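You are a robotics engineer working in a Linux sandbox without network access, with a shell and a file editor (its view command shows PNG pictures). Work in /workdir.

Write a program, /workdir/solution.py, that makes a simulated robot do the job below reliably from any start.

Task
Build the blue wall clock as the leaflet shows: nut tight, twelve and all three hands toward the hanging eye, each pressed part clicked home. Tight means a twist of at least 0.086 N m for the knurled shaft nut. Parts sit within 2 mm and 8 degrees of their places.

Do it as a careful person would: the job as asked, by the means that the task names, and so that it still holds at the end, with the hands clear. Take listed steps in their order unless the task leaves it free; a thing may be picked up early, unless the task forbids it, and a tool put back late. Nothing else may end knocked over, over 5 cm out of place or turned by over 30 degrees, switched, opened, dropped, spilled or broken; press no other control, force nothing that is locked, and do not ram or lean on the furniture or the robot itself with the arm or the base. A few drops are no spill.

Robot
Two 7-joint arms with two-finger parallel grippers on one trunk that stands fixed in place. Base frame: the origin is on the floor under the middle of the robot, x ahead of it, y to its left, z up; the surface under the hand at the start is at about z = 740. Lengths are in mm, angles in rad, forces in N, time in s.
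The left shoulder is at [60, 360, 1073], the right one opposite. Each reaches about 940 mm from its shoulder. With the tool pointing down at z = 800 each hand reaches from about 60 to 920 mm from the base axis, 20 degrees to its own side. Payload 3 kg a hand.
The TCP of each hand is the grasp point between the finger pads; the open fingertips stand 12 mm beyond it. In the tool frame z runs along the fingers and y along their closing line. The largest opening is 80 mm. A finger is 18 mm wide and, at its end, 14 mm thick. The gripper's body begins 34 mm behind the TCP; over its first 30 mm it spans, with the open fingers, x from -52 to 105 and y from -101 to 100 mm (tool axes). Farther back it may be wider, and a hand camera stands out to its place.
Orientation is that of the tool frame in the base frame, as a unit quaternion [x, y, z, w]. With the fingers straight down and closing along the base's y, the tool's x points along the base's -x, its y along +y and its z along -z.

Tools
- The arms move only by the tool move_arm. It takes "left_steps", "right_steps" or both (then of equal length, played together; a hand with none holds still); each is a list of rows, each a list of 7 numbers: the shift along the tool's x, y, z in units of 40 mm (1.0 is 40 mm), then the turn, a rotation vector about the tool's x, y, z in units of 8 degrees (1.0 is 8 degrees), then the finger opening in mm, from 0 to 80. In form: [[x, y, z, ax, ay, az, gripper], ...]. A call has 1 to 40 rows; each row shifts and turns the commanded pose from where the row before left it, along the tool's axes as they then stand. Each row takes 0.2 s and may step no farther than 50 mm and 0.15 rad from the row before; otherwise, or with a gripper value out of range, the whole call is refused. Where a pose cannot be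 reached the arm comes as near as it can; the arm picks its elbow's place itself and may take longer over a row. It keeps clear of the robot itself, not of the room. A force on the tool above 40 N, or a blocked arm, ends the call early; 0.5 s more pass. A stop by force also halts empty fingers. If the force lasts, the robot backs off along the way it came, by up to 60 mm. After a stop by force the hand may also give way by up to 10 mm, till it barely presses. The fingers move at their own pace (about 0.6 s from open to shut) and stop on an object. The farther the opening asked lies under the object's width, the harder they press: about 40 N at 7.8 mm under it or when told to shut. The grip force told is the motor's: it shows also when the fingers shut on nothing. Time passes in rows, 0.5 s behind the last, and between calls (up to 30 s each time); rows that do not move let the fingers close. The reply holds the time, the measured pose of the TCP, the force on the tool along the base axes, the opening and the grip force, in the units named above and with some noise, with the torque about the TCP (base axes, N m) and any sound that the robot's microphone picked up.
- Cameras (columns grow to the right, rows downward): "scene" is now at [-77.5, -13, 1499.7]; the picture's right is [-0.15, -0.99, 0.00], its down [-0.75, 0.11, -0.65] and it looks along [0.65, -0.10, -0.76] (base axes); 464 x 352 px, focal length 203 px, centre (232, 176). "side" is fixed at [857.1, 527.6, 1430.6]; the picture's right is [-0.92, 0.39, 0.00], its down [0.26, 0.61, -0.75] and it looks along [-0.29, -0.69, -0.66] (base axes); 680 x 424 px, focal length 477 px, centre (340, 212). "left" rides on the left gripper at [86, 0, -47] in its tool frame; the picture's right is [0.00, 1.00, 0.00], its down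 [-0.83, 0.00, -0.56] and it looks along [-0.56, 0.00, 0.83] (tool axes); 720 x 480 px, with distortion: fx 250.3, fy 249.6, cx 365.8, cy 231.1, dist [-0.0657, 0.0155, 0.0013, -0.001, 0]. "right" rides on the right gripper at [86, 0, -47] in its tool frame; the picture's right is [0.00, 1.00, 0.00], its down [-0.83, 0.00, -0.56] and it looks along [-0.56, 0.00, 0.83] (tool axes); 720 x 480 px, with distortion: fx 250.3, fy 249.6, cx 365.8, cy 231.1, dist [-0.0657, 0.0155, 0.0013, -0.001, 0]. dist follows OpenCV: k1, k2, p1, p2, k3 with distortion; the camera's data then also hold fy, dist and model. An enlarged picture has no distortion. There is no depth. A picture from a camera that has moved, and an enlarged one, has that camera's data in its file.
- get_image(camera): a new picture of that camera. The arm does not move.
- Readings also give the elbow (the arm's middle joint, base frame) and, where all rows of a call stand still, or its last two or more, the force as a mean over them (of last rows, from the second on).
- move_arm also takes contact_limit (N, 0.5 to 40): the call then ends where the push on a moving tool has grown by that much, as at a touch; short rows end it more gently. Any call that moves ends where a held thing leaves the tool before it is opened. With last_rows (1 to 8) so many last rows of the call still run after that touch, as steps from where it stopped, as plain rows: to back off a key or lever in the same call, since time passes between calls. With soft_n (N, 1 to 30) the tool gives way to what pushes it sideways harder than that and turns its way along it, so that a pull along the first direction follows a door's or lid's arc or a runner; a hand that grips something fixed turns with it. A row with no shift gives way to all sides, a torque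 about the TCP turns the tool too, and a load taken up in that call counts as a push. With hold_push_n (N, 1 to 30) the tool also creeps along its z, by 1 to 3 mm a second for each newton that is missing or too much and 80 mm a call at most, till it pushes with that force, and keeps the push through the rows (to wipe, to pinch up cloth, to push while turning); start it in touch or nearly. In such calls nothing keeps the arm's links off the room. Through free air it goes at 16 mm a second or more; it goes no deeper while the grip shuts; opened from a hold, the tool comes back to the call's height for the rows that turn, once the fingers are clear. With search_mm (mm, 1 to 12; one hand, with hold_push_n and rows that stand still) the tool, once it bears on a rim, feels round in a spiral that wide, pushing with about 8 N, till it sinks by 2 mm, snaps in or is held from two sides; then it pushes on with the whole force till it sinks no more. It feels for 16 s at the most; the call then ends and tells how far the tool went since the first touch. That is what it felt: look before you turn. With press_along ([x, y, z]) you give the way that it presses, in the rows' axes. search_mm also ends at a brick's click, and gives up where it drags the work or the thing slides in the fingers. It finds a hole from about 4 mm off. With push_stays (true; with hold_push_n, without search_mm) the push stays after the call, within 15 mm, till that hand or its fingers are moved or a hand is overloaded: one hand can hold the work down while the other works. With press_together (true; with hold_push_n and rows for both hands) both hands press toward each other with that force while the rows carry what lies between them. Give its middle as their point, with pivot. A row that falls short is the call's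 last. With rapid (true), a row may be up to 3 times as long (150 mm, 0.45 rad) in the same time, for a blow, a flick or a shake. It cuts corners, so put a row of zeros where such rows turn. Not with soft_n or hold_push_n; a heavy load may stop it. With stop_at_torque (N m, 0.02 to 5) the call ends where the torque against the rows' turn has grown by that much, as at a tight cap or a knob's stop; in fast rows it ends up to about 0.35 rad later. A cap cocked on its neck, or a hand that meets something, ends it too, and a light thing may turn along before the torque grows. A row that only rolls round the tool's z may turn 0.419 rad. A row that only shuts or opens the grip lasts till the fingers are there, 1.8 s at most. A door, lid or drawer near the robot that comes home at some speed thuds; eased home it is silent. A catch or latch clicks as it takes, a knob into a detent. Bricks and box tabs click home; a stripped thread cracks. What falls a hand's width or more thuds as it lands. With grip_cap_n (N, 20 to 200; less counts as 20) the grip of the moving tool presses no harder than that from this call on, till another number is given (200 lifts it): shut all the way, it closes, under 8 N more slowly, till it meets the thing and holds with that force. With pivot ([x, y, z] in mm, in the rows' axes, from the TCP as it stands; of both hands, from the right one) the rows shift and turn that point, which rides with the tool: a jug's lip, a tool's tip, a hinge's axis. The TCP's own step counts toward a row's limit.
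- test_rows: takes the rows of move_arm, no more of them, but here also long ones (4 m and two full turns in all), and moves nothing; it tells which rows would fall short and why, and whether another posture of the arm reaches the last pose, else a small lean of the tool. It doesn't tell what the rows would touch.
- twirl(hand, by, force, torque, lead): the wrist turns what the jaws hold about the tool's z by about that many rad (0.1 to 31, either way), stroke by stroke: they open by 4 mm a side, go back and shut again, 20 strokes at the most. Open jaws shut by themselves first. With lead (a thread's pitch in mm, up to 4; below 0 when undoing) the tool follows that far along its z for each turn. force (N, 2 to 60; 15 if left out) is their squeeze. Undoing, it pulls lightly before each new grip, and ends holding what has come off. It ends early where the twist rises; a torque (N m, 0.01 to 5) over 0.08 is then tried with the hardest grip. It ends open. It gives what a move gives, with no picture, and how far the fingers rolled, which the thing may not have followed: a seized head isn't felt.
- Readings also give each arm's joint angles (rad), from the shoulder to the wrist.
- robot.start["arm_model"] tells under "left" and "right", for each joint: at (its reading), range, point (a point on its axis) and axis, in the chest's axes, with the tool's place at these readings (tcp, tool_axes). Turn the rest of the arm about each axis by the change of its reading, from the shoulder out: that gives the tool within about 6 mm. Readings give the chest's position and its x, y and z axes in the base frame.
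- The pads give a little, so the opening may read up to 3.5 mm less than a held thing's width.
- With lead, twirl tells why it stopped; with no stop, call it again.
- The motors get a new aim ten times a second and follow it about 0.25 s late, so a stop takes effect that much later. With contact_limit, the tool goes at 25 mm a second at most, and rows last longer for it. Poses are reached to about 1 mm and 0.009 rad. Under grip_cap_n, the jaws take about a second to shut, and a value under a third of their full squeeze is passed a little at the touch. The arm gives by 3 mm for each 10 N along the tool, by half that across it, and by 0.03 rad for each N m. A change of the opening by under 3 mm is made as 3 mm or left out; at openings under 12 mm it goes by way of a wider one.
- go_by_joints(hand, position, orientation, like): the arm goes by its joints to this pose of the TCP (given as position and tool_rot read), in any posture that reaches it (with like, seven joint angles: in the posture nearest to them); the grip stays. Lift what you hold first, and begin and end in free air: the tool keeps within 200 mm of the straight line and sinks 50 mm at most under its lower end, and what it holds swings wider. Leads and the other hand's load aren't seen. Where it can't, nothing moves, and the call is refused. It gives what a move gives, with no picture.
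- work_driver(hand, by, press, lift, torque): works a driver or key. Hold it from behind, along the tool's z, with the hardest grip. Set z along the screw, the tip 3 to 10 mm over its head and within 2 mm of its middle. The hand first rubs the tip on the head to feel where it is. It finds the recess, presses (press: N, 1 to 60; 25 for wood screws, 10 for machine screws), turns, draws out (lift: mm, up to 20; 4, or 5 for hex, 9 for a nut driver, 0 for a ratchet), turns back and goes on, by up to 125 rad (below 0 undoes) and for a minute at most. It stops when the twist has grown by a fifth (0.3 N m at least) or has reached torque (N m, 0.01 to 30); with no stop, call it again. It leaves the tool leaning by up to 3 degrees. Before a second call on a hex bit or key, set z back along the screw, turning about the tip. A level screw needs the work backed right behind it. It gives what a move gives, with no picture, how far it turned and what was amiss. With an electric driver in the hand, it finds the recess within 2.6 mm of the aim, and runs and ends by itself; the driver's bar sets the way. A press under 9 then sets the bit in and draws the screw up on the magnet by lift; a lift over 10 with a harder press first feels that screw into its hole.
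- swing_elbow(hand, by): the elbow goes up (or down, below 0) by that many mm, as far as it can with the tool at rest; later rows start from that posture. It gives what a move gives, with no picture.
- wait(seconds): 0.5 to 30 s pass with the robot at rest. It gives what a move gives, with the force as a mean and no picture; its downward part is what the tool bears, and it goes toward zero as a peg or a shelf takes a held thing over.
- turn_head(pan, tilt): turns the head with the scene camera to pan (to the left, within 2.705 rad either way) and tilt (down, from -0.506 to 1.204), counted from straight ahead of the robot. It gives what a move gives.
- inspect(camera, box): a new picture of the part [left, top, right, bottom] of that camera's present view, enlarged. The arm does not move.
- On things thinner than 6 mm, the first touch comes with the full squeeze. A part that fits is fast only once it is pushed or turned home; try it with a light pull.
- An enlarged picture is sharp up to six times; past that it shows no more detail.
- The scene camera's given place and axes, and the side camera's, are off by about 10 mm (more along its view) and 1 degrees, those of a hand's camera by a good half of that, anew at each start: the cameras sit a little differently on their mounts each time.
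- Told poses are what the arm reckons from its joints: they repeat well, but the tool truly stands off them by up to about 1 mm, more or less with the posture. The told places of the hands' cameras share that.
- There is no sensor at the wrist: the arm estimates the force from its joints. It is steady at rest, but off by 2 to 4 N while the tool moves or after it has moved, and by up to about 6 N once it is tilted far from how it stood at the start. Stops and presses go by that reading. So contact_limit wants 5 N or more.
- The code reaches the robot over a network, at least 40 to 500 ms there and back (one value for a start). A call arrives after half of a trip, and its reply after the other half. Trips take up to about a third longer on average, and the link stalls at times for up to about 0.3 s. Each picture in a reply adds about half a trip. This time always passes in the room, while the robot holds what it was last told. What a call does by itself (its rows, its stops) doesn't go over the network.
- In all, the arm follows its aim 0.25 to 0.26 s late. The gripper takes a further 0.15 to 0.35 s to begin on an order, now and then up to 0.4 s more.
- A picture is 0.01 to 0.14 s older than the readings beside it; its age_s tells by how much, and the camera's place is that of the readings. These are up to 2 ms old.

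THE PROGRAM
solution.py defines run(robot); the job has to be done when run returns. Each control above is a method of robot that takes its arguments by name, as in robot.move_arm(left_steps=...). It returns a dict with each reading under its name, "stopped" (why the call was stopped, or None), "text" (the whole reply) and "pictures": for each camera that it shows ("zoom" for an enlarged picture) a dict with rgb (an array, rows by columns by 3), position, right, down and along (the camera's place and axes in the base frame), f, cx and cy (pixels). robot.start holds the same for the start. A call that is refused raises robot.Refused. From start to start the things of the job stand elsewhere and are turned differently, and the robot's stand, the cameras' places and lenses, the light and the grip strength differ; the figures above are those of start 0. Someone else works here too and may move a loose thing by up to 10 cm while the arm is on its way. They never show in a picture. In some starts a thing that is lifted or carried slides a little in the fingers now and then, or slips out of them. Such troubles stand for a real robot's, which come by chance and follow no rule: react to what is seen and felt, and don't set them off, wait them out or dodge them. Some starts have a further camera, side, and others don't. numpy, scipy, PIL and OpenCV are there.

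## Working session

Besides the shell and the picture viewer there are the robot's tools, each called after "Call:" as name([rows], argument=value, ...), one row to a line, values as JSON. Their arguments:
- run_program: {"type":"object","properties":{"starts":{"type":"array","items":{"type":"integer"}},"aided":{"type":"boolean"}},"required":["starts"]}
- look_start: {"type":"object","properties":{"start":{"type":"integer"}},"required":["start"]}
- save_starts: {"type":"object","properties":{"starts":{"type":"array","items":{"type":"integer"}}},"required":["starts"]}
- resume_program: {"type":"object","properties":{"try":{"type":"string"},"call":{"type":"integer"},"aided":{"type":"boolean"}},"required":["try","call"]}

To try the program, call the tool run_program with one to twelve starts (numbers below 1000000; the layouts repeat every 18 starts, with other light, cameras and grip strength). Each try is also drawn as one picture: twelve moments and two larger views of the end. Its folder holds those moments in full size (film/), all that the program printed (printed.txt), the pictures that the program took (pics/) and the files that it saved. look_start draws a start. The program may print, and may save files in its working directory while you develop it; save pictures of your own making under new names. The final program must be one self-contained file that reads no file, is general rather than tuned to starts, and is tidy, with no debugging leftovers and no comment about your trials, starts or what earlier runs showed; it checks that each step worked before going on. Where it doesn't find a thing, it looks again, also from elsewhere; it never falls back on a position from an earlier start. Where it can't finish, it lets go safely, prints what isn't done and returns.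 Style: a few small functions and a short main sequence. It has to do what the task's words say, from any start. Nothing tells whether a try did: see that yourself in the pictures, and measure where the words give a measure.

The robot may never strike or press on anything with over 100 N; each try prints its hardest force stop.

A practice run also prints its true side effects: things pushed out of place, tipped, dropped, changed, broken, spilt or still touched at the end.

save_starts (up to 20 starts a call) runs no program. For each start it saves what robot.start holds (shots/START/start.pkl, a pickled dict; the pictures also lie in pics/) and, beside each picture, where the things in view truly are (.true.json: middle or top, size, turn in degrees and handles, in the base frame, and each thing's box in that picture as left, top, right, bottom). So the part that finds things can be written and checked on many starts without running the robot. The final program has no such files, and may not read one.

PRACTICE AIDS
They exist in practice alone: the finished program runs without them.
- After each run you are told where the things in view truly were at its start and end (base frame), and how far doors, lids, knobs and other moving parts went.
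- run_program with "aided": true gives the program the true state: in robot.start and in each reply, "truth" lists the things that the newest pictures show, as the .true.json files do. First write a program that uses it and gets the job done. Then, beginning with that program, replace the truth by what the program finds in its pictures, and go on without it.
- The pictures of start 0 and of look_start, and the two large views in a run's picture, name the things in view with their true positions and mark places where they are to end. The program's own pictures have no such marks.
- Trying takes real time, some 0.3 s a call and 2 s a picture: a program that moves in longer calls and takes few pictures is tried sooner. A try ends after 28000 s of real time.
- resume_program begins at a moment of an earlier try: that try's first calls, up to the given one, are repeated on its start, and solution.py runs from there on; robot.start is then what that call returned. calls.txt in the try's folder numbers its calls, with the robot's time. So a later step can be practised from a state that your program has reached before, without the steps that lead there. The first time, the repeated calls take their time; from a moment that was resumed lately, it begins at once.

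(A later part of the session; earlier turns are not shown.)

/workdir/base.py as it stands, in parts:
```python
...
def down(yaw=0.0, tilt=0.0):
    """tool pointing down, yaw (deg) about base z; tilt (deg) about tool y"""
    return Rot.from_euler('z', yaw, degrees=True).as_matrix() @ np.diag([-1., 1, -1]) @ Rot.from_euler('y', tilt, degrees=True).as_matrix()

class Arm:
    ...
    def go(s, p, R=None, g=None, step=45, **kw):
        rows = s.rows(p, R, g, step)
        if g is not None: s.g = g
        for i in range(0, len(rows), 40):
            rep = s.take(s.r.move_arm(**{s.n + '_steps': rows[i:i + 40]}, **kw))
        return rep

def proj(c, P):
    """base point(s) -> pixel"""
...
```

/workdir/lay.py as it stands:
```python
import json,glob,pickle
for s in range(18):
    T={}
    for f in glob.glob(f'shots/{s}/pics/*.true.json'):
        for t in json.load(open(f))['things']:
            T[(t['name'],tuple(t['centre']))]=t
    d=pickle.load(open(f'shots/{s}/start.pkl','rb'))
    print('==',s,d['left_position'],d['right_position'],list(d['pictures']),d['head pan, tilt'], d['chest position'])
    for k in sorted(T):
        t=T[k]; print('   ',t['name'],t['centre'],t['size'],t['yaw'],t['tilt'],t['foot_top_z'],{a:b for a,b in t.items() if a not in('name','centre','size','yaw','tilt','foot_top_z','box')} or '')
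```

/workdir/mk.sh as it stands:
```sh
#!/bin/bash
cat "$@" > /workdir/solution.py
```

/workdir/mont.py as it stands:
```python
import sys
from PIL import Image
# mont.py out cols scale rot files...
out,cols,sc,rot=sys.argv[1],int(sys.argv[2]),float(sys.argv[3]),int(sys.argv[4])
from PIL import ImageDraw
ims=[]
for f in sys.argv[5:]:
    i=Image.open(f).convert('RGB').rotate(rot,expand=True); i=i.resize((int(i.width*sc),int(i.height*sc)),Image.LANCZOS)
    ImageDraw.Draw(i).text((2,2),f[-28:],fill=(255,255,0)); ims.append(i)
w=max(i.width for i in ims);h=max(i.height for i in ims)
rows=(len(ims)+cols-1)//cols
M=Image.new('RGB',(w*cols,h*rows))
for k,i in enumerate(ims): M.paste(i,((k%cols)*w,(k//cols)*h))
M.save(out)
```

```bash
cd /workdir; head -62 runs/005_start0/printed.txt; ls -la --time-style=full-iso runs/005_start0 runs/005_start0/pics | awk '{print $7,$9}' | grep -v json; ls
```

```text
arrive [700.  157.7 850.2] [ 0.    0.11 -0.11] [ 0.8 -0.7  0. ] 79.9 1.9
zero [699.9 157.5 850. ] [ 0.   -0.11 -0.11] [ 0.5  0.2 -0.6] 79.9 3.1
zero [699.9 157.5 849.9] [ 0.   -0.11 -0.11] [ 0.5  0.2 -0.6] 79.9 4.2
zero [699.9 157.5 849.9] [ 0.   -0.11 -0.11] [ 0.5  0.2 -0.6] 79.9 5.3
wait [699.9 157.5 849.9] [ 0.   -0.11 -0.11] [ 0.5  0.2 -0.6] 79.9 8.2
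0 0.2 [699.9 157.5 849.9] [ 0.   -0.11 -0.11] [ 0.5  0.2 -0.6] 79.9 9.3
0 0.2 [699.9 157.5 849.9] [ 0.   -0.11 -0.11] [ 0.5  0.2 -0.6] 79.9 10.4
0 0.2 [699.9 157.5 849.9] [ 0.   -0.11 -0.11] [ 0.5  0.2 -0.6] 79.9 11.6
0 0.2 [699.1 157.3 849.7] [ 0.   -0.11 -0.11] [ 1.2 -0.3 -0.2] 79.9 12.7
0 0.5 [699.  157.6 849.4] [ 0.   -0.11 -0.11] [1. 0. 0.] 79.9 13.8
0 0.5 [698.2 158.  849.6] [ 0.   -0.11 -0.11] [ 1.   0.8 -0.1] 79.9 14.9
0 -0.5 [698.2 158.  849.5] [ 0.   -0.11 -0.11] [ 1.1  0.8 -0.1] 79.9 16.0
0 -0.5 [699.1 157.8 849.3] [ 0.   -0.11 -0.11] [ 0.7  0.6 -0.2] 79.9 17.1
0 -0.2 [699.1 157.8 849.4] [ 0.   -0.11 -0.11] [ 0.7  0.6 -0.2] 79.9 18.2
0 -0.2 [699.1 157.8 849.4] [ 0.   -0.11 -0.11] [ 0.7  0.6 -0.1] 79.9 19.3
0 -0.2 [699.1 157.8 849.4] [ 0.   -0.11 -0.11] [ 0.6  0.6 -0.1] 79.9 20.4
0 -0.2 [700.1 157.6 849.7] [ 0.   -0.11 -0.11] [0.1 0.1 0.1] 79.9 21.5
0 3 [696.8 157.4 849.7] [ 0.   -0.11 -0.11] [ 1.3  0.9 -1. ] 79.9 22.6
0 -3 [699.9 157.3 849.7] [ 0.    0.   -0.11] [ 1.1 -0.3  0.1] 79.9 23.7
1 0.2 [699.9 157.3 849.7] [ 0.   -0.11 -0.11] [ 1.1 -0.3  0.1] 79.9 24.8
1 0.2 [699.9 157.3 849.7] [ 0.   -0.11 -0.11] [ 1.1 -0.3  0.1] 79.9 25.9
1 0.2 [700.2 158.4 849.7] [ 0.   -0.11 -0.11] [ 0.9 -1.5 -0.1] 79.9 27.0
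1 0.2 [700.1 158.4 849.7] [ 0.   -0.11 -0.11] [ 0.9 -1.4 -0.1] 79.9 28.2
1 0.5 [700.1 158.4 849.7] [ 0.   -0.11 -0.11] [ 0.9 -1.5  0. ] 79.9 29.3
1 0.5 [700.1 159.3 849.8] [ 0.   -0.11 -0.11] [ 0.4 -1.2 -0.1] 79.9 30.4
1 -0.5 [700.  158.6 850. ] [ 0.   -0.11 -0.11] [ 0.  -0.9  0. ] 79.9 31.5
1 -0.5 [700.  158.6 850. ] [ 0.   -0.11 -0.11] [ 0.1 -0.9  0. ] 79.9 32.6
1 -0.2 [700.1 158.6 850. ] [ 0.   -0.11 -0.11] [ 0.  -0.9  0. ] 79.9 33.7
1 -0.2 [700.  157.1 850.2] [ 0.   -0.11 -0.11] [ 1.4 -0.6  0.6] 79.9 34.8
1 -0.2 [700.  157.1 850.1] [ 0.   -0.11 -0.11] [ 1.4 -0.5  0.5] 79.9 35.9
1 -0.2 [700.  157.1 850.1] [ 0.   -0.11 -0.11] [ 1.3 -0.5  0.5] 79.9 37.0
1 3 [700.4 160.8 849.9] [ 0.11 -0.11 -0.11] [ 0.7 -1.   0. ] 79.9 38.1
1 -3 [699.6 157.4 849.8] [ 0.   -0.11 -0.11] [0.1 2.5 1.3] 79.9 39.3
2 0.2 [699.7 157.5 849.9] [ 0.   -0.11 -0.11] [0.1 2.6 1.3] 79.9 40.4
2 0.2 [699.7 157.5 849.9] [ 0.   -0.11 -0.11] [0.  2.6 1.2] 79.9 41.5
2 0.2 [699.7 157.4 848.8] [ 0.   -0.11 -0.11] [1.5 0.9 0.3] 79.9 42.6
2 0.2 [699.7 157.4 848.9] [ 0.   -0.11 -0.11] [1.4 0.9 0.3] 79.9 43.8
2 0.5 [699.7 157.4 848.9] [ 0.   -0.11 -0.11] [1.4 0.9 0.4] 79.9 44.9
2 0.5 [699.7 157.5 847.7] [ 0.   -0.11 -0.11] [1.3 0.6 0.1] 79.9 46.0
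2 -0.5 [699.7 157.5 847.9] [ 0.   -0.11 -0.11] [1.3 0.6 0.2] 79.9 47.1
2 -0.5 [699.7 157.7 848.9] [ 0.   -0.11 -0.11] [ 1.4  1.2 -0.1] 79.9 48.2
2 -0.2 [699.7 157.7 848.7] [ 0.   -0.11 -0.11] [ 1.4  1.1 -0.1] 79.9 49.3
2 -0.2 [699.7 157.7 848.7] [ 0.   -0.11 -0.11] [ 1.4  1.1 -0.1] 79.9 50.4
2 -0.2 [699.9 157.5 850. ] [ 0.   -0.11 -0.11] [1.6 0.7 0.6] 79.9 51.5
2 -0.2 [699.9 157.6 849.8] [ 0.   -0.11 -0.11] [1.6 0.7 0.6] 79.9 52.6
2 3 [699.8 157.7 846.1] [ 0.   -0.11 -0.11] [ 1.2 -0.7  0.9] 79.9 53.7
2 -3 [699.7 157.6 850.2] [ 0.   -0.11 -0.11] [ 1.5 -0.5 -0.9] 79.9 54.8
rz 0.2 [699.7 157.6 849.9] [ 0.   -0.11  0.46] [ 1.2 -0.3 -1.3] 79.9 55.9
rz 0.2 [699.7 157.6 849.9] [ 0.   -0.11  0.46] [ 1.3 -0.3 -1.2] 79.9 57.0
rz 0.2 [699.7 157.6 849.9] [ 0.   -0.11  0.46] [ 1.2 -0.3 -1.2] 79.9 58.1
rz 0.5 [699.7 157.6 849.9] [ 0.   -0.11  0.92] [ 1.   0.4 -1. ] 79.9 59.2
rz -0.5 [699.7 157.6 849.9] [ 0.   -0.11  0.92] [ 1.1  0.4 -1. ] 79.9 60.3
rz -0.2 [699.7 157.6 849.9] [ 0.   -0.11  0.46] [ 0.9  1.  -1. ] 79.9 61.4
rz -0.2 [699.7 157.6 849.9] [ 0.   -0.11  0.46] [ 0.9  1.  -1. ] 79.9 62.5
rz -0.2 [699.7 157.6 849.9] [ 0.   -0.11 -0.11] [-0.3  0.7 -0.6] 79.9 63.7
ry 0.2 [699.7 157.6 850. ] [ 0.   -0.11 -0.11] [-0.2  0.7 -0.7] 79.9 64.8
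ry 0.2 [699.9 157.6 849.9] [ 0.    0.46 -0.11] [ 0.8  0.8 -0.2] 79.9 65.9
ry 0.2 [699.8 157.6 850. ] [ 0.    0.46 -0.11] [ 0.8  0.9 -0.2] 79.9 67.0
ry 0.5 [699.9 157.7 849.9] [-0.11  0.92 -0.11] [ 0.   0.6 -0.4] 79.9 68.1
ry -0.5 [699.9 157.7 850. ] [-0.11  0.92 -0.11] [ 0.   0.7 -0.3] 79.9 69.2
ry -0.2 [699.8 157.7 850.1] [ 0.    0.34 -0.11] [ 0.4 -0.1 -1.5] 79.9 70.3
ry -0.2 [699.8 157.7 850. ] [ 0.    0.34 -0.11] [ 0.4 -0.1 -1.5] 79.9 71.4
 
 
09:52:47.638413052 .
09:46:07.830396189 ..
00:00:00.000000000 calls.txt
09:52:47.622413052 film
00:00:00.000000000 film.png
09:52:28.670412252 log.pkl
09:52:28.641998397 pics
09:50:45.474407900 printed.txt
09:46:07.835498523 solution.py
 
 
 
09:52:28.641998397 .
09:52:47.638413052 ..
00:00:00.000000000 000_left.png
00:00:00.000000000 000_right.png
00:00:00.000000000 000_scene.png
00:00:00.000000000 000_side.png
00:00:00.000000000 079_zoom.png
00:00:00.000000000 083_zoom.png
00:00:00.000000000 087_zoom.png
00:00:00.000000000 091_zoom.png
00:00:00.000000000 094_zoom.png
00:00:00.000000000 098_zoom.png
00:00:00.000000000 102_zoom.png
00:00:00.000000000 105_zoom.png
00:00:00.000000000 109_zoom.png
00:00:00.000000000 112_zoom.png
00:00:00.000000000 116_zoom.png
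00:00:00.000000000 119_zoom.png
00:00:00.000000000 123_zoom.png
00:00:00.000000000 128_zoom.png
00:00:00.000000000 131_zoom.png
00:00:00.000000000 135_zoom.png
00:00:00.000000000 138_zoom.png
00:00:00.000000000 144_zoom.png
00:00:00.000000000 147_zoom.png
00:00:00.000000000 151_zoom.png
00:00:00.000000000 155_zoom.png
base.py
e1.py
lay.py
mk.sh
mont.py
pics
runs
shots
solution.py
start0
```

```bash
cd /workdir; P=runs/005_start0/pics; Z=($(ls $P/*zoom.png)); python3 mont.py /tmp/a.png 3 0.8 0 ${Z[0]} ${Z[@]:13}
cat > e1.py <<'E'

import time
def run(robot):
    L = Arm(robot, 'left'); R = Arm(robot, 'right')
    def T(n, f):
        t = time.time(); r = f(); print(n, round(time.time() - t, 2), r.get('time')); return r
    T('go', lambda: L.go([600, 200, 900], down(0)))
    T('zero', lambda: robot.move_arm(left_steps=[[0, 0, 0, 0, 0, 0, 80]]))
    T('zero20', lambda: robot.move_arm(left_steps=[[0, 0, 0, 0, 0, 0, 80]] * 20))
    T('wait', lambda: robot.wait(seconds=4))
    T('img', lambda: robot.get_image(camera='left'))
    T('img', lambda: robot.get_image(camera='left'))
    T('z1', lambda: robot.inspect(camera='left', box=[0, 0, 720, 480]))
    T('z2', lambda: robot.inspect(camera='left', box=[180, 100, 540, 340]))
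    T('z6', lambda: robot.inspect(camera='left', box=[300, 200, 420, 280]))
    T('z6n', lambda: robot.inspect(camera='left', box=[300, 200, 420, 230]))
    T('zero', lambda: robot.move_arm(left_steps=[[0, 0, 0, 0, 0, 0, 80]]))
    T('test', lambda: robot.test_rows(left_steps=[[-9, 0, 0, 0, 0, 0, 80]]))
    print(robot.test_rows(left_steps=[[-9, 0, 0, 0, 0, 0, 80]]))
E
./mk.sh base.py e1.py
```

```text
(no output)
```

View /tmp/a.png

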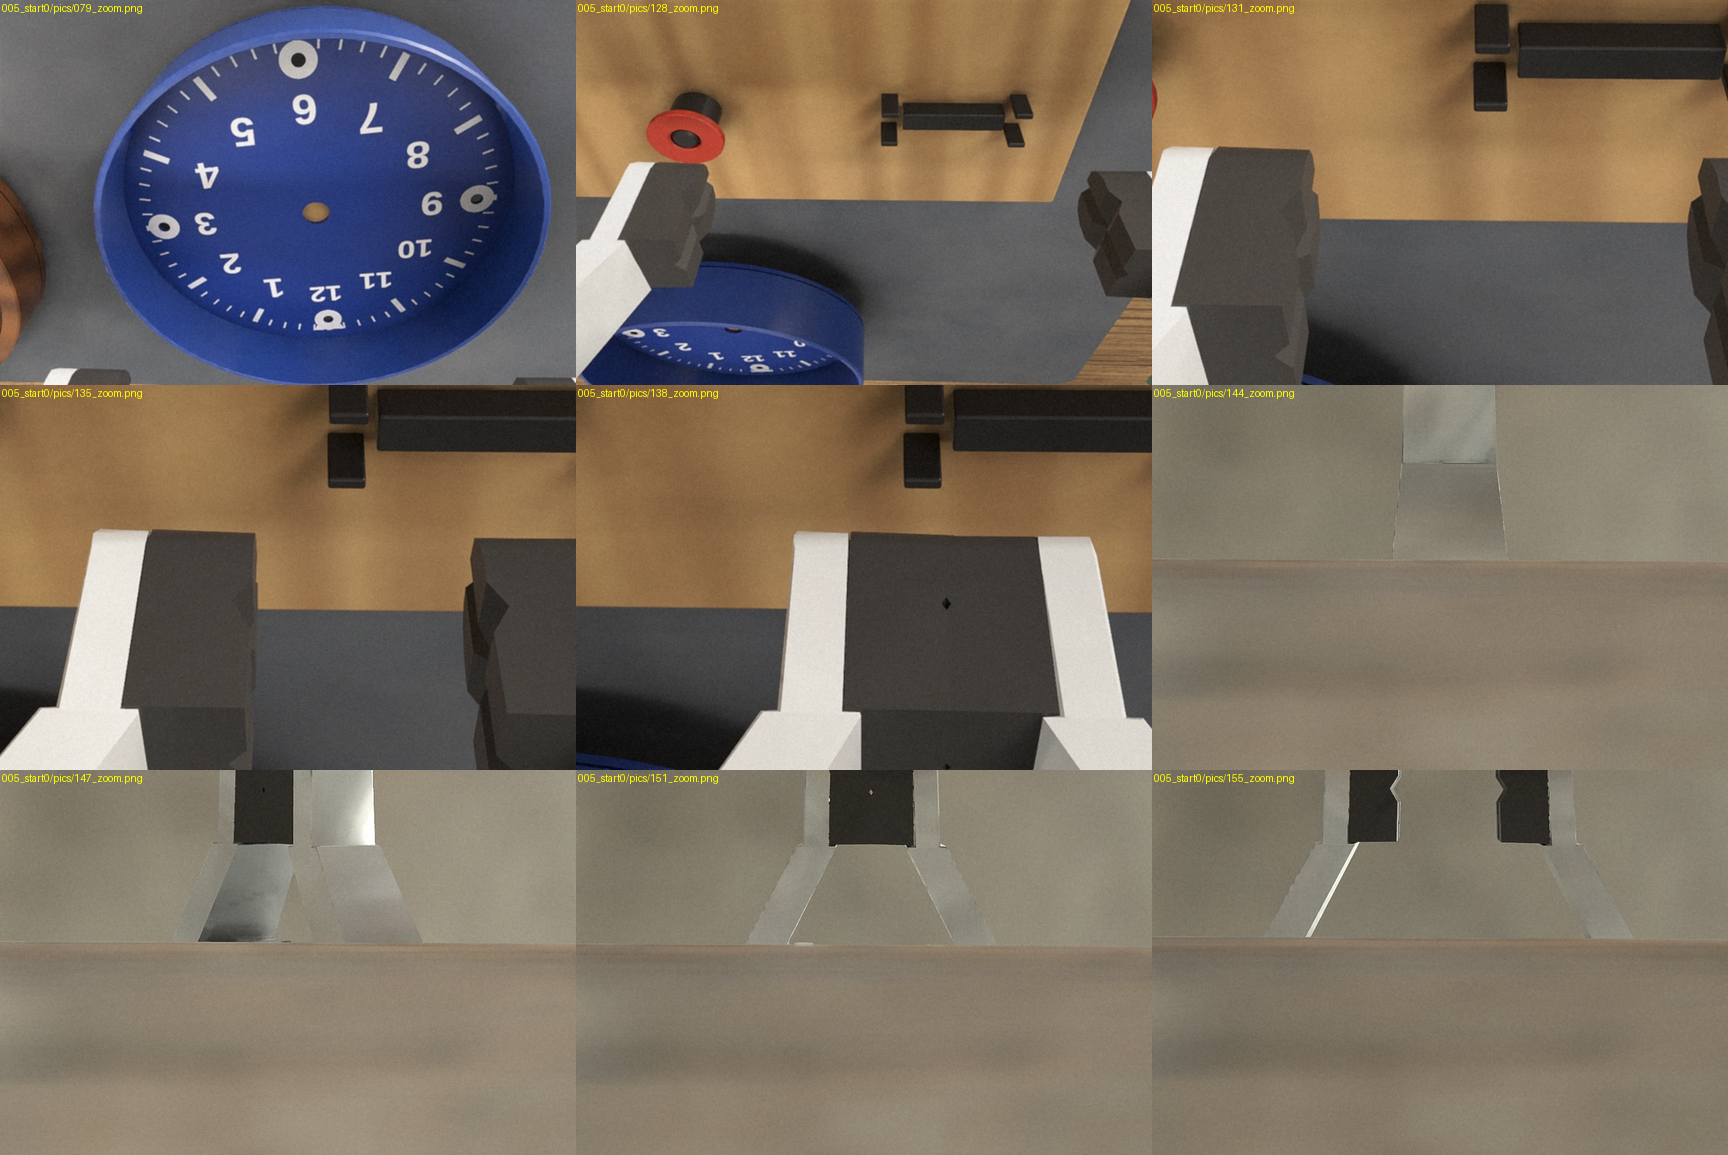

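Call:
run_program(starts=[1,2,3,4])

```text
start 1: the program ran to its end; ended at 13 s after 13 calls; force stops 0; side effects: none; picture: runs/006_start1/film.png
truly, at the start (base frame, mm): wooden clock case middle [644.0, 10.0, 751.0], turned -83.0 degrees; rubber shaft washer middle [464.0, 222.0, 760.0], turned -88.0 degrees; blue dial pan middle [636.0, 198.0, 760.0], turned -78.0 degrees; brass shaft washer middle [466.0, 167.0, 760.0], turned -88.0 degrees; quartz clock movement middle [478.0, 29.0, 759.0], turned -87.0 degrees; clock battery middle [416.0, 348.0, 754.0], turned 90.0 degrees; knurled shaft nut middle [468.0, 112.0, 762.0], turned -88.0 degrees; hour stud middle [498.0, -48.0, 761.0], turned -95.0 degrees; hour stud middle [454.0, -44.0, 761.0], turned -95.0 degrees; hour stud middle [494.0, -92.0, 761.0], turned -95.0 degrees; hour stud middle [450.0, -88.0, 761.0], turned -95.0 degrees; short clock hand middle [460.0, -142.0, 760.0], turned -95.0 degrees; long clock hand middle [464.0, -198.0, 760.0], turned -95.0 degrees; sweep hand middle [456.0, -252.0, 761.0], turned -95.0 degrees; glazed clock bezel middle [649.0, -227.0, 747.0], turned 120.0 degrees; dial rest middle [636.0, 198.0, 746.0], turned -78.0 degrees
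truly, at the end (base frame, mm): wooden clock case middle [644.0, 10.0, 751.0], turned -83.0 degrees; rubber shaft washer middle [464.0, 222.0, 760.0], turned -88.0 degrees; blue dial pan middle [636.0, 198.0, 760.0], turned -78.0 degrees; brass shaft washer middle [466.0, 167.0, 760.0], turned -88.0 degrees; quartz clock movement middle [478.0, 29.0, 759.0], turned -87.0 degrees; clock battery middle [416.0, 348.0, 754.0], turned 90.0 degrees; knurled shaft nut middle [468.0, 112.0, 762.0], turned -88.0 degrees; hour stud middle [498.0, -48.0, 761.0], turned -95.0 degrees; hour stud middle [454.0, -44.0, 761.0], turned -95.0 degrees; hour stud middle [450.0, -88.0, 761.0], turned -95.0 degrees; short clock hand middle [460.0, -142.0, 760.0], turned -95.0 degrees; long clock hand middle [464.0, -198.0, 760.0], turned -95.0 degrees; sweep hand middle [456.0, -252.0, 761.0], turned -95.0 degrees; glazed clock bezel middle [649.0, -227.0, 747.0], turned 120.0 degrees; dial rest middle [636.0, 198.0, 746.0], turned -78.0 degrees; washer board middle [464.0, 212.0, 750.0], turned -88.0 degrees
go 3.69 1.4
zero 1.82 2.2
zero20 10.1 6.8
wait 12.8 11.4
img 3.29 None
img 3.07 None
z1 2.81 None
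z2 2.62 None
z6 3.15 None
z6n 2.67 None
zero 2.32 12.9
test 1.85 None
{'stopped': None, 'text': 'left hand would fall short: row 1 (row 1: the arm is stretched; short by 109.0 mm and 0.0 rad; no clear posture reaches the last pose from here)', 'left hand would fall short': 'row 1 (row 1: the arm is stretched; short by 109.0 mm and 0.0 rad; no clear posture reaches the last pose from here)', 'pictures': {}}

start 2: the program ran to its end; ended at 18 s after 13 calls; force stops 0; side effects: none; picture: runs/006_start2/film.png
truly, at the start (base frame, mm): wooden clock case middle [674.0, 212.0, 751.0], turned 85.0 degrees; rubber shaft washer middle [480.0, 388.0, 760.0], turned -97.0 degrees; blue dial pan middle [717.0, 404.0, 760.0], turned -78.0 degrees; brass shaft washer middle [473.0, 333.0, 760.0], turned -97.0 degrees; quartz clock movement middle [482.0, 185.0, 759.0], turned 7.0 degrees; clock battery middle [567.0, 469.0, 747.0], turned 160.0 degrees; knurled shaft nut middle [466.0, 279.0, 762.0], turned -97.0 degrees; hour stud middle [507.0, 83.0, 761.0], turned -86.0 degrees; hour stud middle [463.0, 79.0, 761.0], turned -86.0 degrees; hour stud middle [511.0, 39.0, 761.0], turned -86.0 degrees; hour stud middle [467.0, 35.0, 761.0], turned -86.0 degrees; short clock hand middle [486.0, -16.0, 760.0], turned -86.0 degrees; long clock hand middle [499.0, -71.0, 760.0], turned -86.0 degrees; sweep hand middle [500.0, -126.0, 761.0], turned -86.0 degrees; glazed clock bezel middle [678.0, -28.0, 747.0], turned 81.0 degrees; hands board middle [494.0, -31.0, 750.0], turned -86.0 degrees
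truly, at the end (base frame, mm): wooden clock case middle [674.0, 212.0, 751.0], turned 85.0 degrees; rubber shaft washer middle [480.0, 388.0, 760.0], turned -97.0 degrees; blue dial pan middle [717.0, 404.0, 760.0], turned -78.0 degrees; brass shaft washer middle [473.0, 333.0, 760.0], turned -97.0 degrees; quartz clock movement middle [482.0, 185.0, 759.0], turned 7.0 degrees; clock battery middle [567.0, 469.0, 747.0], turned 160.0 degrees; knurled shaft nut middle [466.0, 279.0, 762.0], turned -97.0 degrees; hour stud middle [507.0, 83.0, 761.0], turned -86.0 degrees; hour stud middle [463.0, 79.0, 761.0], turned -86.0 degrees; hour stud middle [511.0, 39.0, 761.0], turned -86.0 degrees; hour stud middle [467.0, 35.0, 761.0], turned -86.0 degrees; short clock hand middle [486.0, -16.0, 760.0], turned -86.0 degrees; long clock hand middle [499.0, -71.0, 760.0], turned -86.0 degrees; sweep hand middle [500.0, -126.0, 761.0], turned -86.0 degrees; glazed clock bezel middle [678.0, -28.0, 747.0], turned 81.0 degrees; hands board middle [494.0, -31.0, 750.0], turned -86.0 degrees
go 7.83 2.9
zero 4.26 4.6
zero20 10.21 9.3
wait 13.43 14.0
img 4.51 None
img 3.38 None
z1 3.64 None
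z2 3.55 None
z6 3.23 None
z6n 3.42 None
zero 2.46 17.2
test 1.94 None
{'stopped': None, 'text': 'left hand would fall short: row 1 (row 1: the arm is stretched; short by 110.0 mm and 0.0 rad; no clear posture reaches the last pose from here)', 'left hand would fall short': 'row 1 (row 1: the arm is stretched; short by 110.0 mm and 0.0 rad; no clear posture reaches the last pose from here)', 'pictures': {}}

start 3: the program ran to its end; ended at 13 s after 13 calls; force stops 0; side effects: none; picture: runs/006_start3/film.png
truly, at the start (base frame, mm): wooden clock case middle [571.0, 8.0, 751.0], turned -94.0 degrees; rubber shaft washer middle [407.0, 195.0, 760.0], turned -90.0 degrees; blue dial pan middle [556.0, 197.0, 760.0], turned -81.0 degrees; brass shaft washer middle [407.0, 140.0, 760.0], turned -90.0 degrees; quartz clock movement middle [407.0, -16.0, 759.0], turned 170.0 degrees; clock battery middle [321.0, 297.0, 747.0], turned 7.0 degrees; knurled shaft nut middle [407.0, 85.0, 762.0], turned -90.0 degrees; hour stud middle [393.0, -142.0, 761.0], turned -78.0 degrees; hour stud middle [350.0, -151.0, 761.0], turned -78.0 degrees; hour stud middle [402.0, -185.0, 761.0], turned -78.0 degrees; hour stud middle [359.0, -194.0, 761.0], turned -78.0 degrees; short clock hand middle [384.0, -243.0, 760.0], turned -78.0 degrees; long clock hand middle [404.0, -295.0, 760.0], turned -78.0 degrees; sweep hand middle [412.0, -350.0, 761.0], turned -78.0 degrees; glazed clock bezel middle [568.0, -237.0, 747.0], turned -92.0 degrees; hands board middle [394.0, -256.0, 750.0], turned -78.0 degrees
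truly, at the end (base frame, mm): wooden clock case middle [571.0, 8.0, 751.0], turned -94.0 degrees; rubber shaft washer middle [407.0, 195.0, 760.0], turned -90.0 degrees; blue dial pan middle [556.0, 197.0, 760.0], turned -81.0 degrees; brass shaft washer middle [407.0, 140.0, 760.0], turned -90.0 degrees; quartz clock movement middle [407.0, -16.0, 759.0], turned 170.0 degrees; clock battery middle [321.0, 297.0, 747.0], turned 7.0 degrees; knurled shaft nut middle [407.0, 85.0, 762.0], turned -90.0 degrees; hour stud middle [393.0, -142.0, 761.0], turned -78.0 degrees; hour stud middle [350.0, -151.0, 761.0], turned -78.0 degrees; hour stud middle [402.0, -185.0, 761.0], turned -78.0 degrees; hour stud middle [359.0, -194.0, 761.0], turned -78.0 degrees; short clock hand middle [384.0, -243.0, 760.0], turned -78.0 degrees; long clock hand middle [404.0, -295.0, 760.0], turned -78.0 degrees; sweep hand middle [412.0, -350.0, 761.0], turned -78.0 degrees; glazed clock bezel middle [568.0, -237.0, 747.0], turned -92.0 degrees; dial rest middle [556.0, 197.0, 746.0], turned -81.0 degrees
go 4.87 1.4
zero 2.38 2.1
zero20 9.9 6.7
wait 10.12 11.3
img 2.79 None
img 2.34 None
z1 2.56 None
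z2 2.21 None
z6 1.81 None
z6n 2.37 None
zero 3.44 12.5
test 1.21 None
{'stopped': None, 'text': 'left hand would fall short: row 1 (row 1: the arm is stretched; short by 110.0 mm and 0.0 rad; no clear posture reaches the last pose from here)', 'left hand would fall short': 'row 1 (row 1: the arm is stretched; short by 110.0 mm and 0.0 rad; no clear posture reaches the last pose from here)', 'pictures': {}}

start 4: the program ran to its end; ended at 15 s after 13 calls; force stops 0; side effects: none; picture: runs/006_start4/film.png
truly, at the start (base frame, mm): wooden clock case middle [646.0, -2.0, 751.0], turned -87.0 degrees; rubber shaft washer middle [465.0, 188.0, 760.0], turned -92.0 degrees; blue dial pan middle [612.0, 159.0, 760.0], turned -101.0 degrees; brass shaft washer middle [463.0, 133.0, 760.0], turned -92.0 degrees; quartz clock movement middle [640.0, -161.0, 759.0], turned -174.0 degrees; clock battery middle [403.0, 152.0, 747.0], turned -97.0 degrees; knurled shaft nut middle [462.0, 78.0, 762.0], turned -92.0 degrees; hour stud middle [473.0, -64.0, 761.0], turned -89.0 degrees; hour stud middle [429.0, -65.0, 761.0], turned -89.0 degrees; hour stud middle [474.0, -108.0, 761.0], turned -89.0 degrees; hour stud middle [430.0, -109.0, 761.0], turned -89.0 degrees; short clock hand middle [446.0, -161.0, 760.0], turned -89.0 degrees; long clock hand middle [456.0, -216.0, 760.0], turned -89.0 degrees; sweep hand middle [453.0, -271.0, 761.0], turned -89.0 degrees; glazed clock bezel middle [716.0, -326.0, 747.0], turned 23.0 degrees; dial rest middle [612.0, 159.0, 746.0], turned -101.0 degrees
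truly, at the end (base frame, mm): wooden clock case middle [646.0, -2.0, 751.0], turned -87.0 degrees; rubber shaft washer middle [465.0, 188.0, 760.0], turned -92.0 degrees; blue dial pan middle [612.0, 159.0, 760.0], turned -101.0 degrees; brass shaft washer middle [463.0, 133.0, 760.0], turned -92.0 degrees; quartz clock movement middle [640.0, -161.0, 759.0], turned -174.0 degrees; clock battery middle [403.0, 152.0, 747.0], turned -97.0 degrees; knurled shaft nut middle [462.0, 78.0, 762.0], turned -92.0 degrees; hour stud middle [473.0, -64.0, 761.0], turned -89.0 degrees; hour stud middle [429.0, -65.0, 761.0], turned -89.0 degrees; hour stud middle [474.0, -108.0, 761.0], turned -89.0 degrees; hour stud middle [430.0, -109.0, 761.0], turned -89.0 degrees; short clock hand middle [446.0, -161.0, 760.0], turned -89.0 degrees; long clock hand middle [456.0, -216.0, 760.0], turned -89.0 degrees; sweep hand middle [453.0, -271.0, 761.0], turned -89.0 degrees; glazed clock bezel middle [716.0, -326.0, 747.0], turned 23.0 degrees; dial rest middle [612.0, 159.0, 746.0], turned -101.0 degrees
go 4.87 1.2
zero 2.39 2.2
zero20 11.86 6.8
wait 12.8 11.6
img 3.98 None
img 3.73 None
z1 4.33 None
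z2 3.43 None
z6 2.91 None
z6n 2.54 None
zero 4.24 14.1
test 1.66 None
{'stopped': None, 'text': 'left hand would fall short: row 1 (row 1: the arm is stretched; short by 109.0 mm and 0.0 rad; no clear posture reaches the last pose from here)', 'left hand would fall short': 'row 1 (row 1: the arm is stretched; short by 109.0 mm and 0.0 rad; no clear posture reaches the last pose from here)', 'pictures': {}}
```

```bash
cd /workdir; for d in $(ls -d runs/* | tail -4); do ls -la --time-style=full-iso $d | awk '{print $7,$9}' | grep -E 'solution|printed|film$'; cat $d/printed.txt | cut -c1-300; done
```

```text
09:55:29.998419900 film
09:55:15.154419274 printed.txt
09:54:23.038075499 solution.py
go 3.69 1.4
zero 1.82 2.2
zero20 10.1 6.8
wait 12.8 11.4
img 3.29 None
img 3.07 None
z1 2.81 None
z2 2.62 None
z6 3.15 None
z6n 2.67 None
zero 2.32 12.9
test 1.85 None
{'stopped': None, 'text': 'left hand would fall short: row 1 (row 1: the arm is stretched; short by 109.0 mm and 0.0 rad; no clear posture reaches the last pose from here)', 'left hand would fall short': 'row 1 (row 1: the arm is stretched; short by 109.0 mm and 0.0 rad; no clear posture reaches the
09:55:36.522420176 film
09:55:23.283103580 printed.txt
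09:54:19.300185805 solution.py
go 7.83 2.9
zero 4.26 4.6
zero20 10.21 9.3
wait 13.43 14.0
img 4.51 None
img 3.38 None
z1 3.64 None
z2 3.55 None
z6 3.23 None
z6n 3.42 None
zero 2.46 17.2
test 1.94 None
{'stopped': None, 'text': 'left hand would fall short: row 1 (row 1: the arm is stretched; short by 110.0 mm and 0.0 rad; no clear posture reaches the last pose from here)', 'left hand would fall short': 'row 1 (row 1: the arm is stretched; short by 110.0 mm and 0.0 rad; no clear posture reaches the
09:55:17.594419377 film
09:55:01.487250770 printed.txt
09:54:13.310488331 solution.py
go 4.87 1.4
zero 2.38 2.1
zero20 9.9 6.7
wait 10.12 11.3
img 2.79 None
img 2.34 None
z1 2.56 None
z2 2.21 None
z6 1.81 None
z6n 2.37 None
zero 3.44 12.5
test 1.21 None
{'stopped': None, 'text': 'left hand would fall short: row 1 (row 1: the arm is stretched; short by 110.0 mm and 0.0 rad; no clear posture reaches the last pose from here)', 'left hand would fall short': 'row 1 (row 1: the arm is stretched; short by 110.0 mm and 0.0 rad; no clear posture reaches the
09:55:34.082420073 film
09:55:19.966419477 printed.txt
09:54:18.580582581 solution.py
go 4.87 1.2
zero 2.39 2.2
zero20 11.86 6.8
wait 12.8 11.6
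img 3.98 None
img 3.73 None
z1 4.33 None
z2 3.43 None
z6 2.91 None
z6n 2.54 None
zero 4.24 14.1
test 1.66 None
{'stopped': None, 'text': 'left hand would fall short: row 1 (row 1: the arm is stretched; short by 109.0 mm and 0.0 rad; no clear posture reaches the last pose from here)', 'left hand would fall short': 'row 1 (row 1: the arm is stretched; short by 109.0 mm and 0.0 rad; no clear posture reaches the
```

```bash
cd /workdir
cat > dev.py <<'E'
import numpy as np, cv2, pickle, json, glob, math
from scipy.spatial.transform import Rotation as Rot
from scipy.optimize import least_squares
from PIL import Image
np.set_printoptions(precision=3, suppress=True, linewidth=160)
def loadpic(f):
    d = json.load(open(f.replace('.png', '.json')))
    d = {k: (np.array(v) if isinstance(v, list) else v) for k, v in d.items()}
    d['rgb'] = np.array(Image.open(f).convert('RGB')); return d
def save(f, a): Image.fromarray(np.clip(a, 0, 255).astype(np.uint8)).save(f)
def tile(ims, cols):
    h = max(i.shape[0] for i in ims); w = max(i.shape[1] for i in ims)
    M = np.zeros((h * ((len(ims) + cols - 1) // cols), w * cols, 3), np.uint8)
    for k, i in enumerate(ims):
        if i.ndim == 2: i = np.dstack([i] * 3)
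        M[k // cols * h:k // cols * h + i.shape[0], k % cols * w:k % cols * w + i.shape[1]] = np.clip(i, 0, 255)
    return M
E
cat > t1.py <<'E'
from dev import *
LOG = pickle.load(open('runs/005_start0/log.pkl','rb'))
Ts=[];Rs=[]
for e in LOG:
    c=e['pic']; a=e['arm']; R=Rot.from_quat(e['rep'][a+'_tool_rot']).as_matrix(); p=np.array(e['rep'][a+'_position'])
    C=np.c_[c['right'],c['down'],c['along']]
    print(e['tag'],R.T@(c['position']-p), np.degrees(Rot.from_matrix(R.T@C).as_euler('zxy')), c['f'],c['cx'],c['cy'],c['rgb'].shape)
    if a=='left': Ts.append(R.T@(c['position']-p)); Rs.append(R.T@C)
print(np.mean(Ts,0)); np.set_printoptions(precision=5); print(np.mean(Rs,0))
E
python3 t1.py
```

```text
dial [ 86.405  -0.127 -47.573] [ 90.018   0.018 -34.241] 585.3 359.8 240.7 (482, 720, 3)
dial [ 86.306   0.402 -47.28 ] [ 90.013  -0.026 -34.33 ] 587.4 357.4 240.7 (482, 720, 3)
dial [ 85.802   0.492 -47.498] [ 89.866   0.021 -34.283] 591.5 362.5 240.7 (482, 720, 3)
dial [ 86.206  -0.135 -47.425] [ 90.061   0.039 -34.221] 589.4 361.2 240.7 (482, 720, 3)
dial [ 85.897  -0.978 -47.56 ] [ 90.058  -0.052 -34.246] 587.4 362.4 239.4 (482, 720, 3)
dial [ 85.596  -0.652 -47.285] [ 90.025   0.006 -34.177] 591.3 362.3 243.2 (482, 720, 3)
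dial [ 86.501   0.059 -47.601] [ 89.996  -0.017 -34.257] 587.6 359.8 234.5 (482, 720, 3)
dial [ 86.396   0.024 -47.127] [ 90.091   0.    -34.307] 544.4 362.1 311.4 (482, 720, 3)
dial [ 86.2     0.136 -47.599] [ 90.      0.049 -34.237] 598.0 527.5 239.7 (482, 720, 3)
dial [ 86.395  -0.14  -47.427] [ 89.971  -0.035 -34.31 ] 599.1 191.8 238.4 (482, 720, 3)
dial [ 86.296  -0.15  -47.527] [ 90.05   -0.075 -34.286] 729.5 362.9 520.2 (482, 720, 3)
dial [ 86.627  -0.077 -46.918] [ 90.024  -0.101 -34.247] 601.3 358.5 263.4 (482, 720, 3)
dial [ 86.532   0.287 -47.648] [ 90.148  -0.036 -34.266] 543.8 360.9 288.1 (482, 720, 3)
fing80 [ 86.324   0.288 -47.291] [ 89.99    0.035 -34.311] 581.2 360.7 -16.1 (482, 720, 3)
fing40 [ 86.424   0.288 -47.292] [ 89.99    0.035 -34.314] 1179.3 360.5 -264.9 (482, 720, 3)
fing20 [ 86.424   0.288 -47.292] [ 89.99    0.035 -34.314] 1315.5 363.4 -321.8 (482, 720, 3)
fing0 [ 86.424   0.288 -47.292] [ 89.99    0.035 -34.308] 1315.5 363.4 -321.8 (482, 720, 3)
side0 [ 85.737   0.988 -47.605] [ 90.039   0.206 -34.293] 1309.1 354.8 -730.1 (482, 720, 3)
side-45 [ 85.737   0.988 -47.605] [ 90.039   0.206 -34.293] 1324.5 357.2 -744.4 (482, 720, 3)
side-90 [ 85.737   0.988 -47.605] [ 90.039   0.206 -34.293] 1309.1 351.9 -730.1 (482, 720, 3)
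side-90 [ 85.737   0.988 -47.605] [ 90.039   0.206 -34.293] 1323.2 354.4 -749.4 (482, 720, 3)
[ 86.28    0.017 -47.39 ]
[[-0.0002  -0.82636 -0.56315]
 [ 1.00001 -0.00029  0.00007]
 [-0.00022 -0.56315  0.82636]]
```

```bash
cd /workdir; cat > t2.py <<'E'
from dev import *
from base import proj
LOG = pickle.load(open('runs/005_start0/log.pkl','rb'))
def ortho(c, ctr, yaw, half, res):
    n=int(2*half/res); g=(np.arange(n)-(n-1)/2)*res
    X,Y=np.meshgrid(g,-g); a=np.radians(yaw)
    P=np.stack([ctr[0]+X*np.cos(a)-Y*np.sin(a),ctr[1]+X*np.sin(a)+Y*np.cos(a),X*0+ctr[2]],-1)
    uv=(proj(c,P)-0.5).astype(np.float32)
    return cv2.remap(c['rgb'],uv[...,0],uv[...,1],cv2.INTER_LINEAR)
if __name__=='__main__':
    ims=[ortho(e['pic'],[715,158,752],-83,70,0.3) for e in LOG[:12]]
    save('/tmp/a.png',tile(ims,4))
E
python3 t2.py
```

```text
(no output)
```

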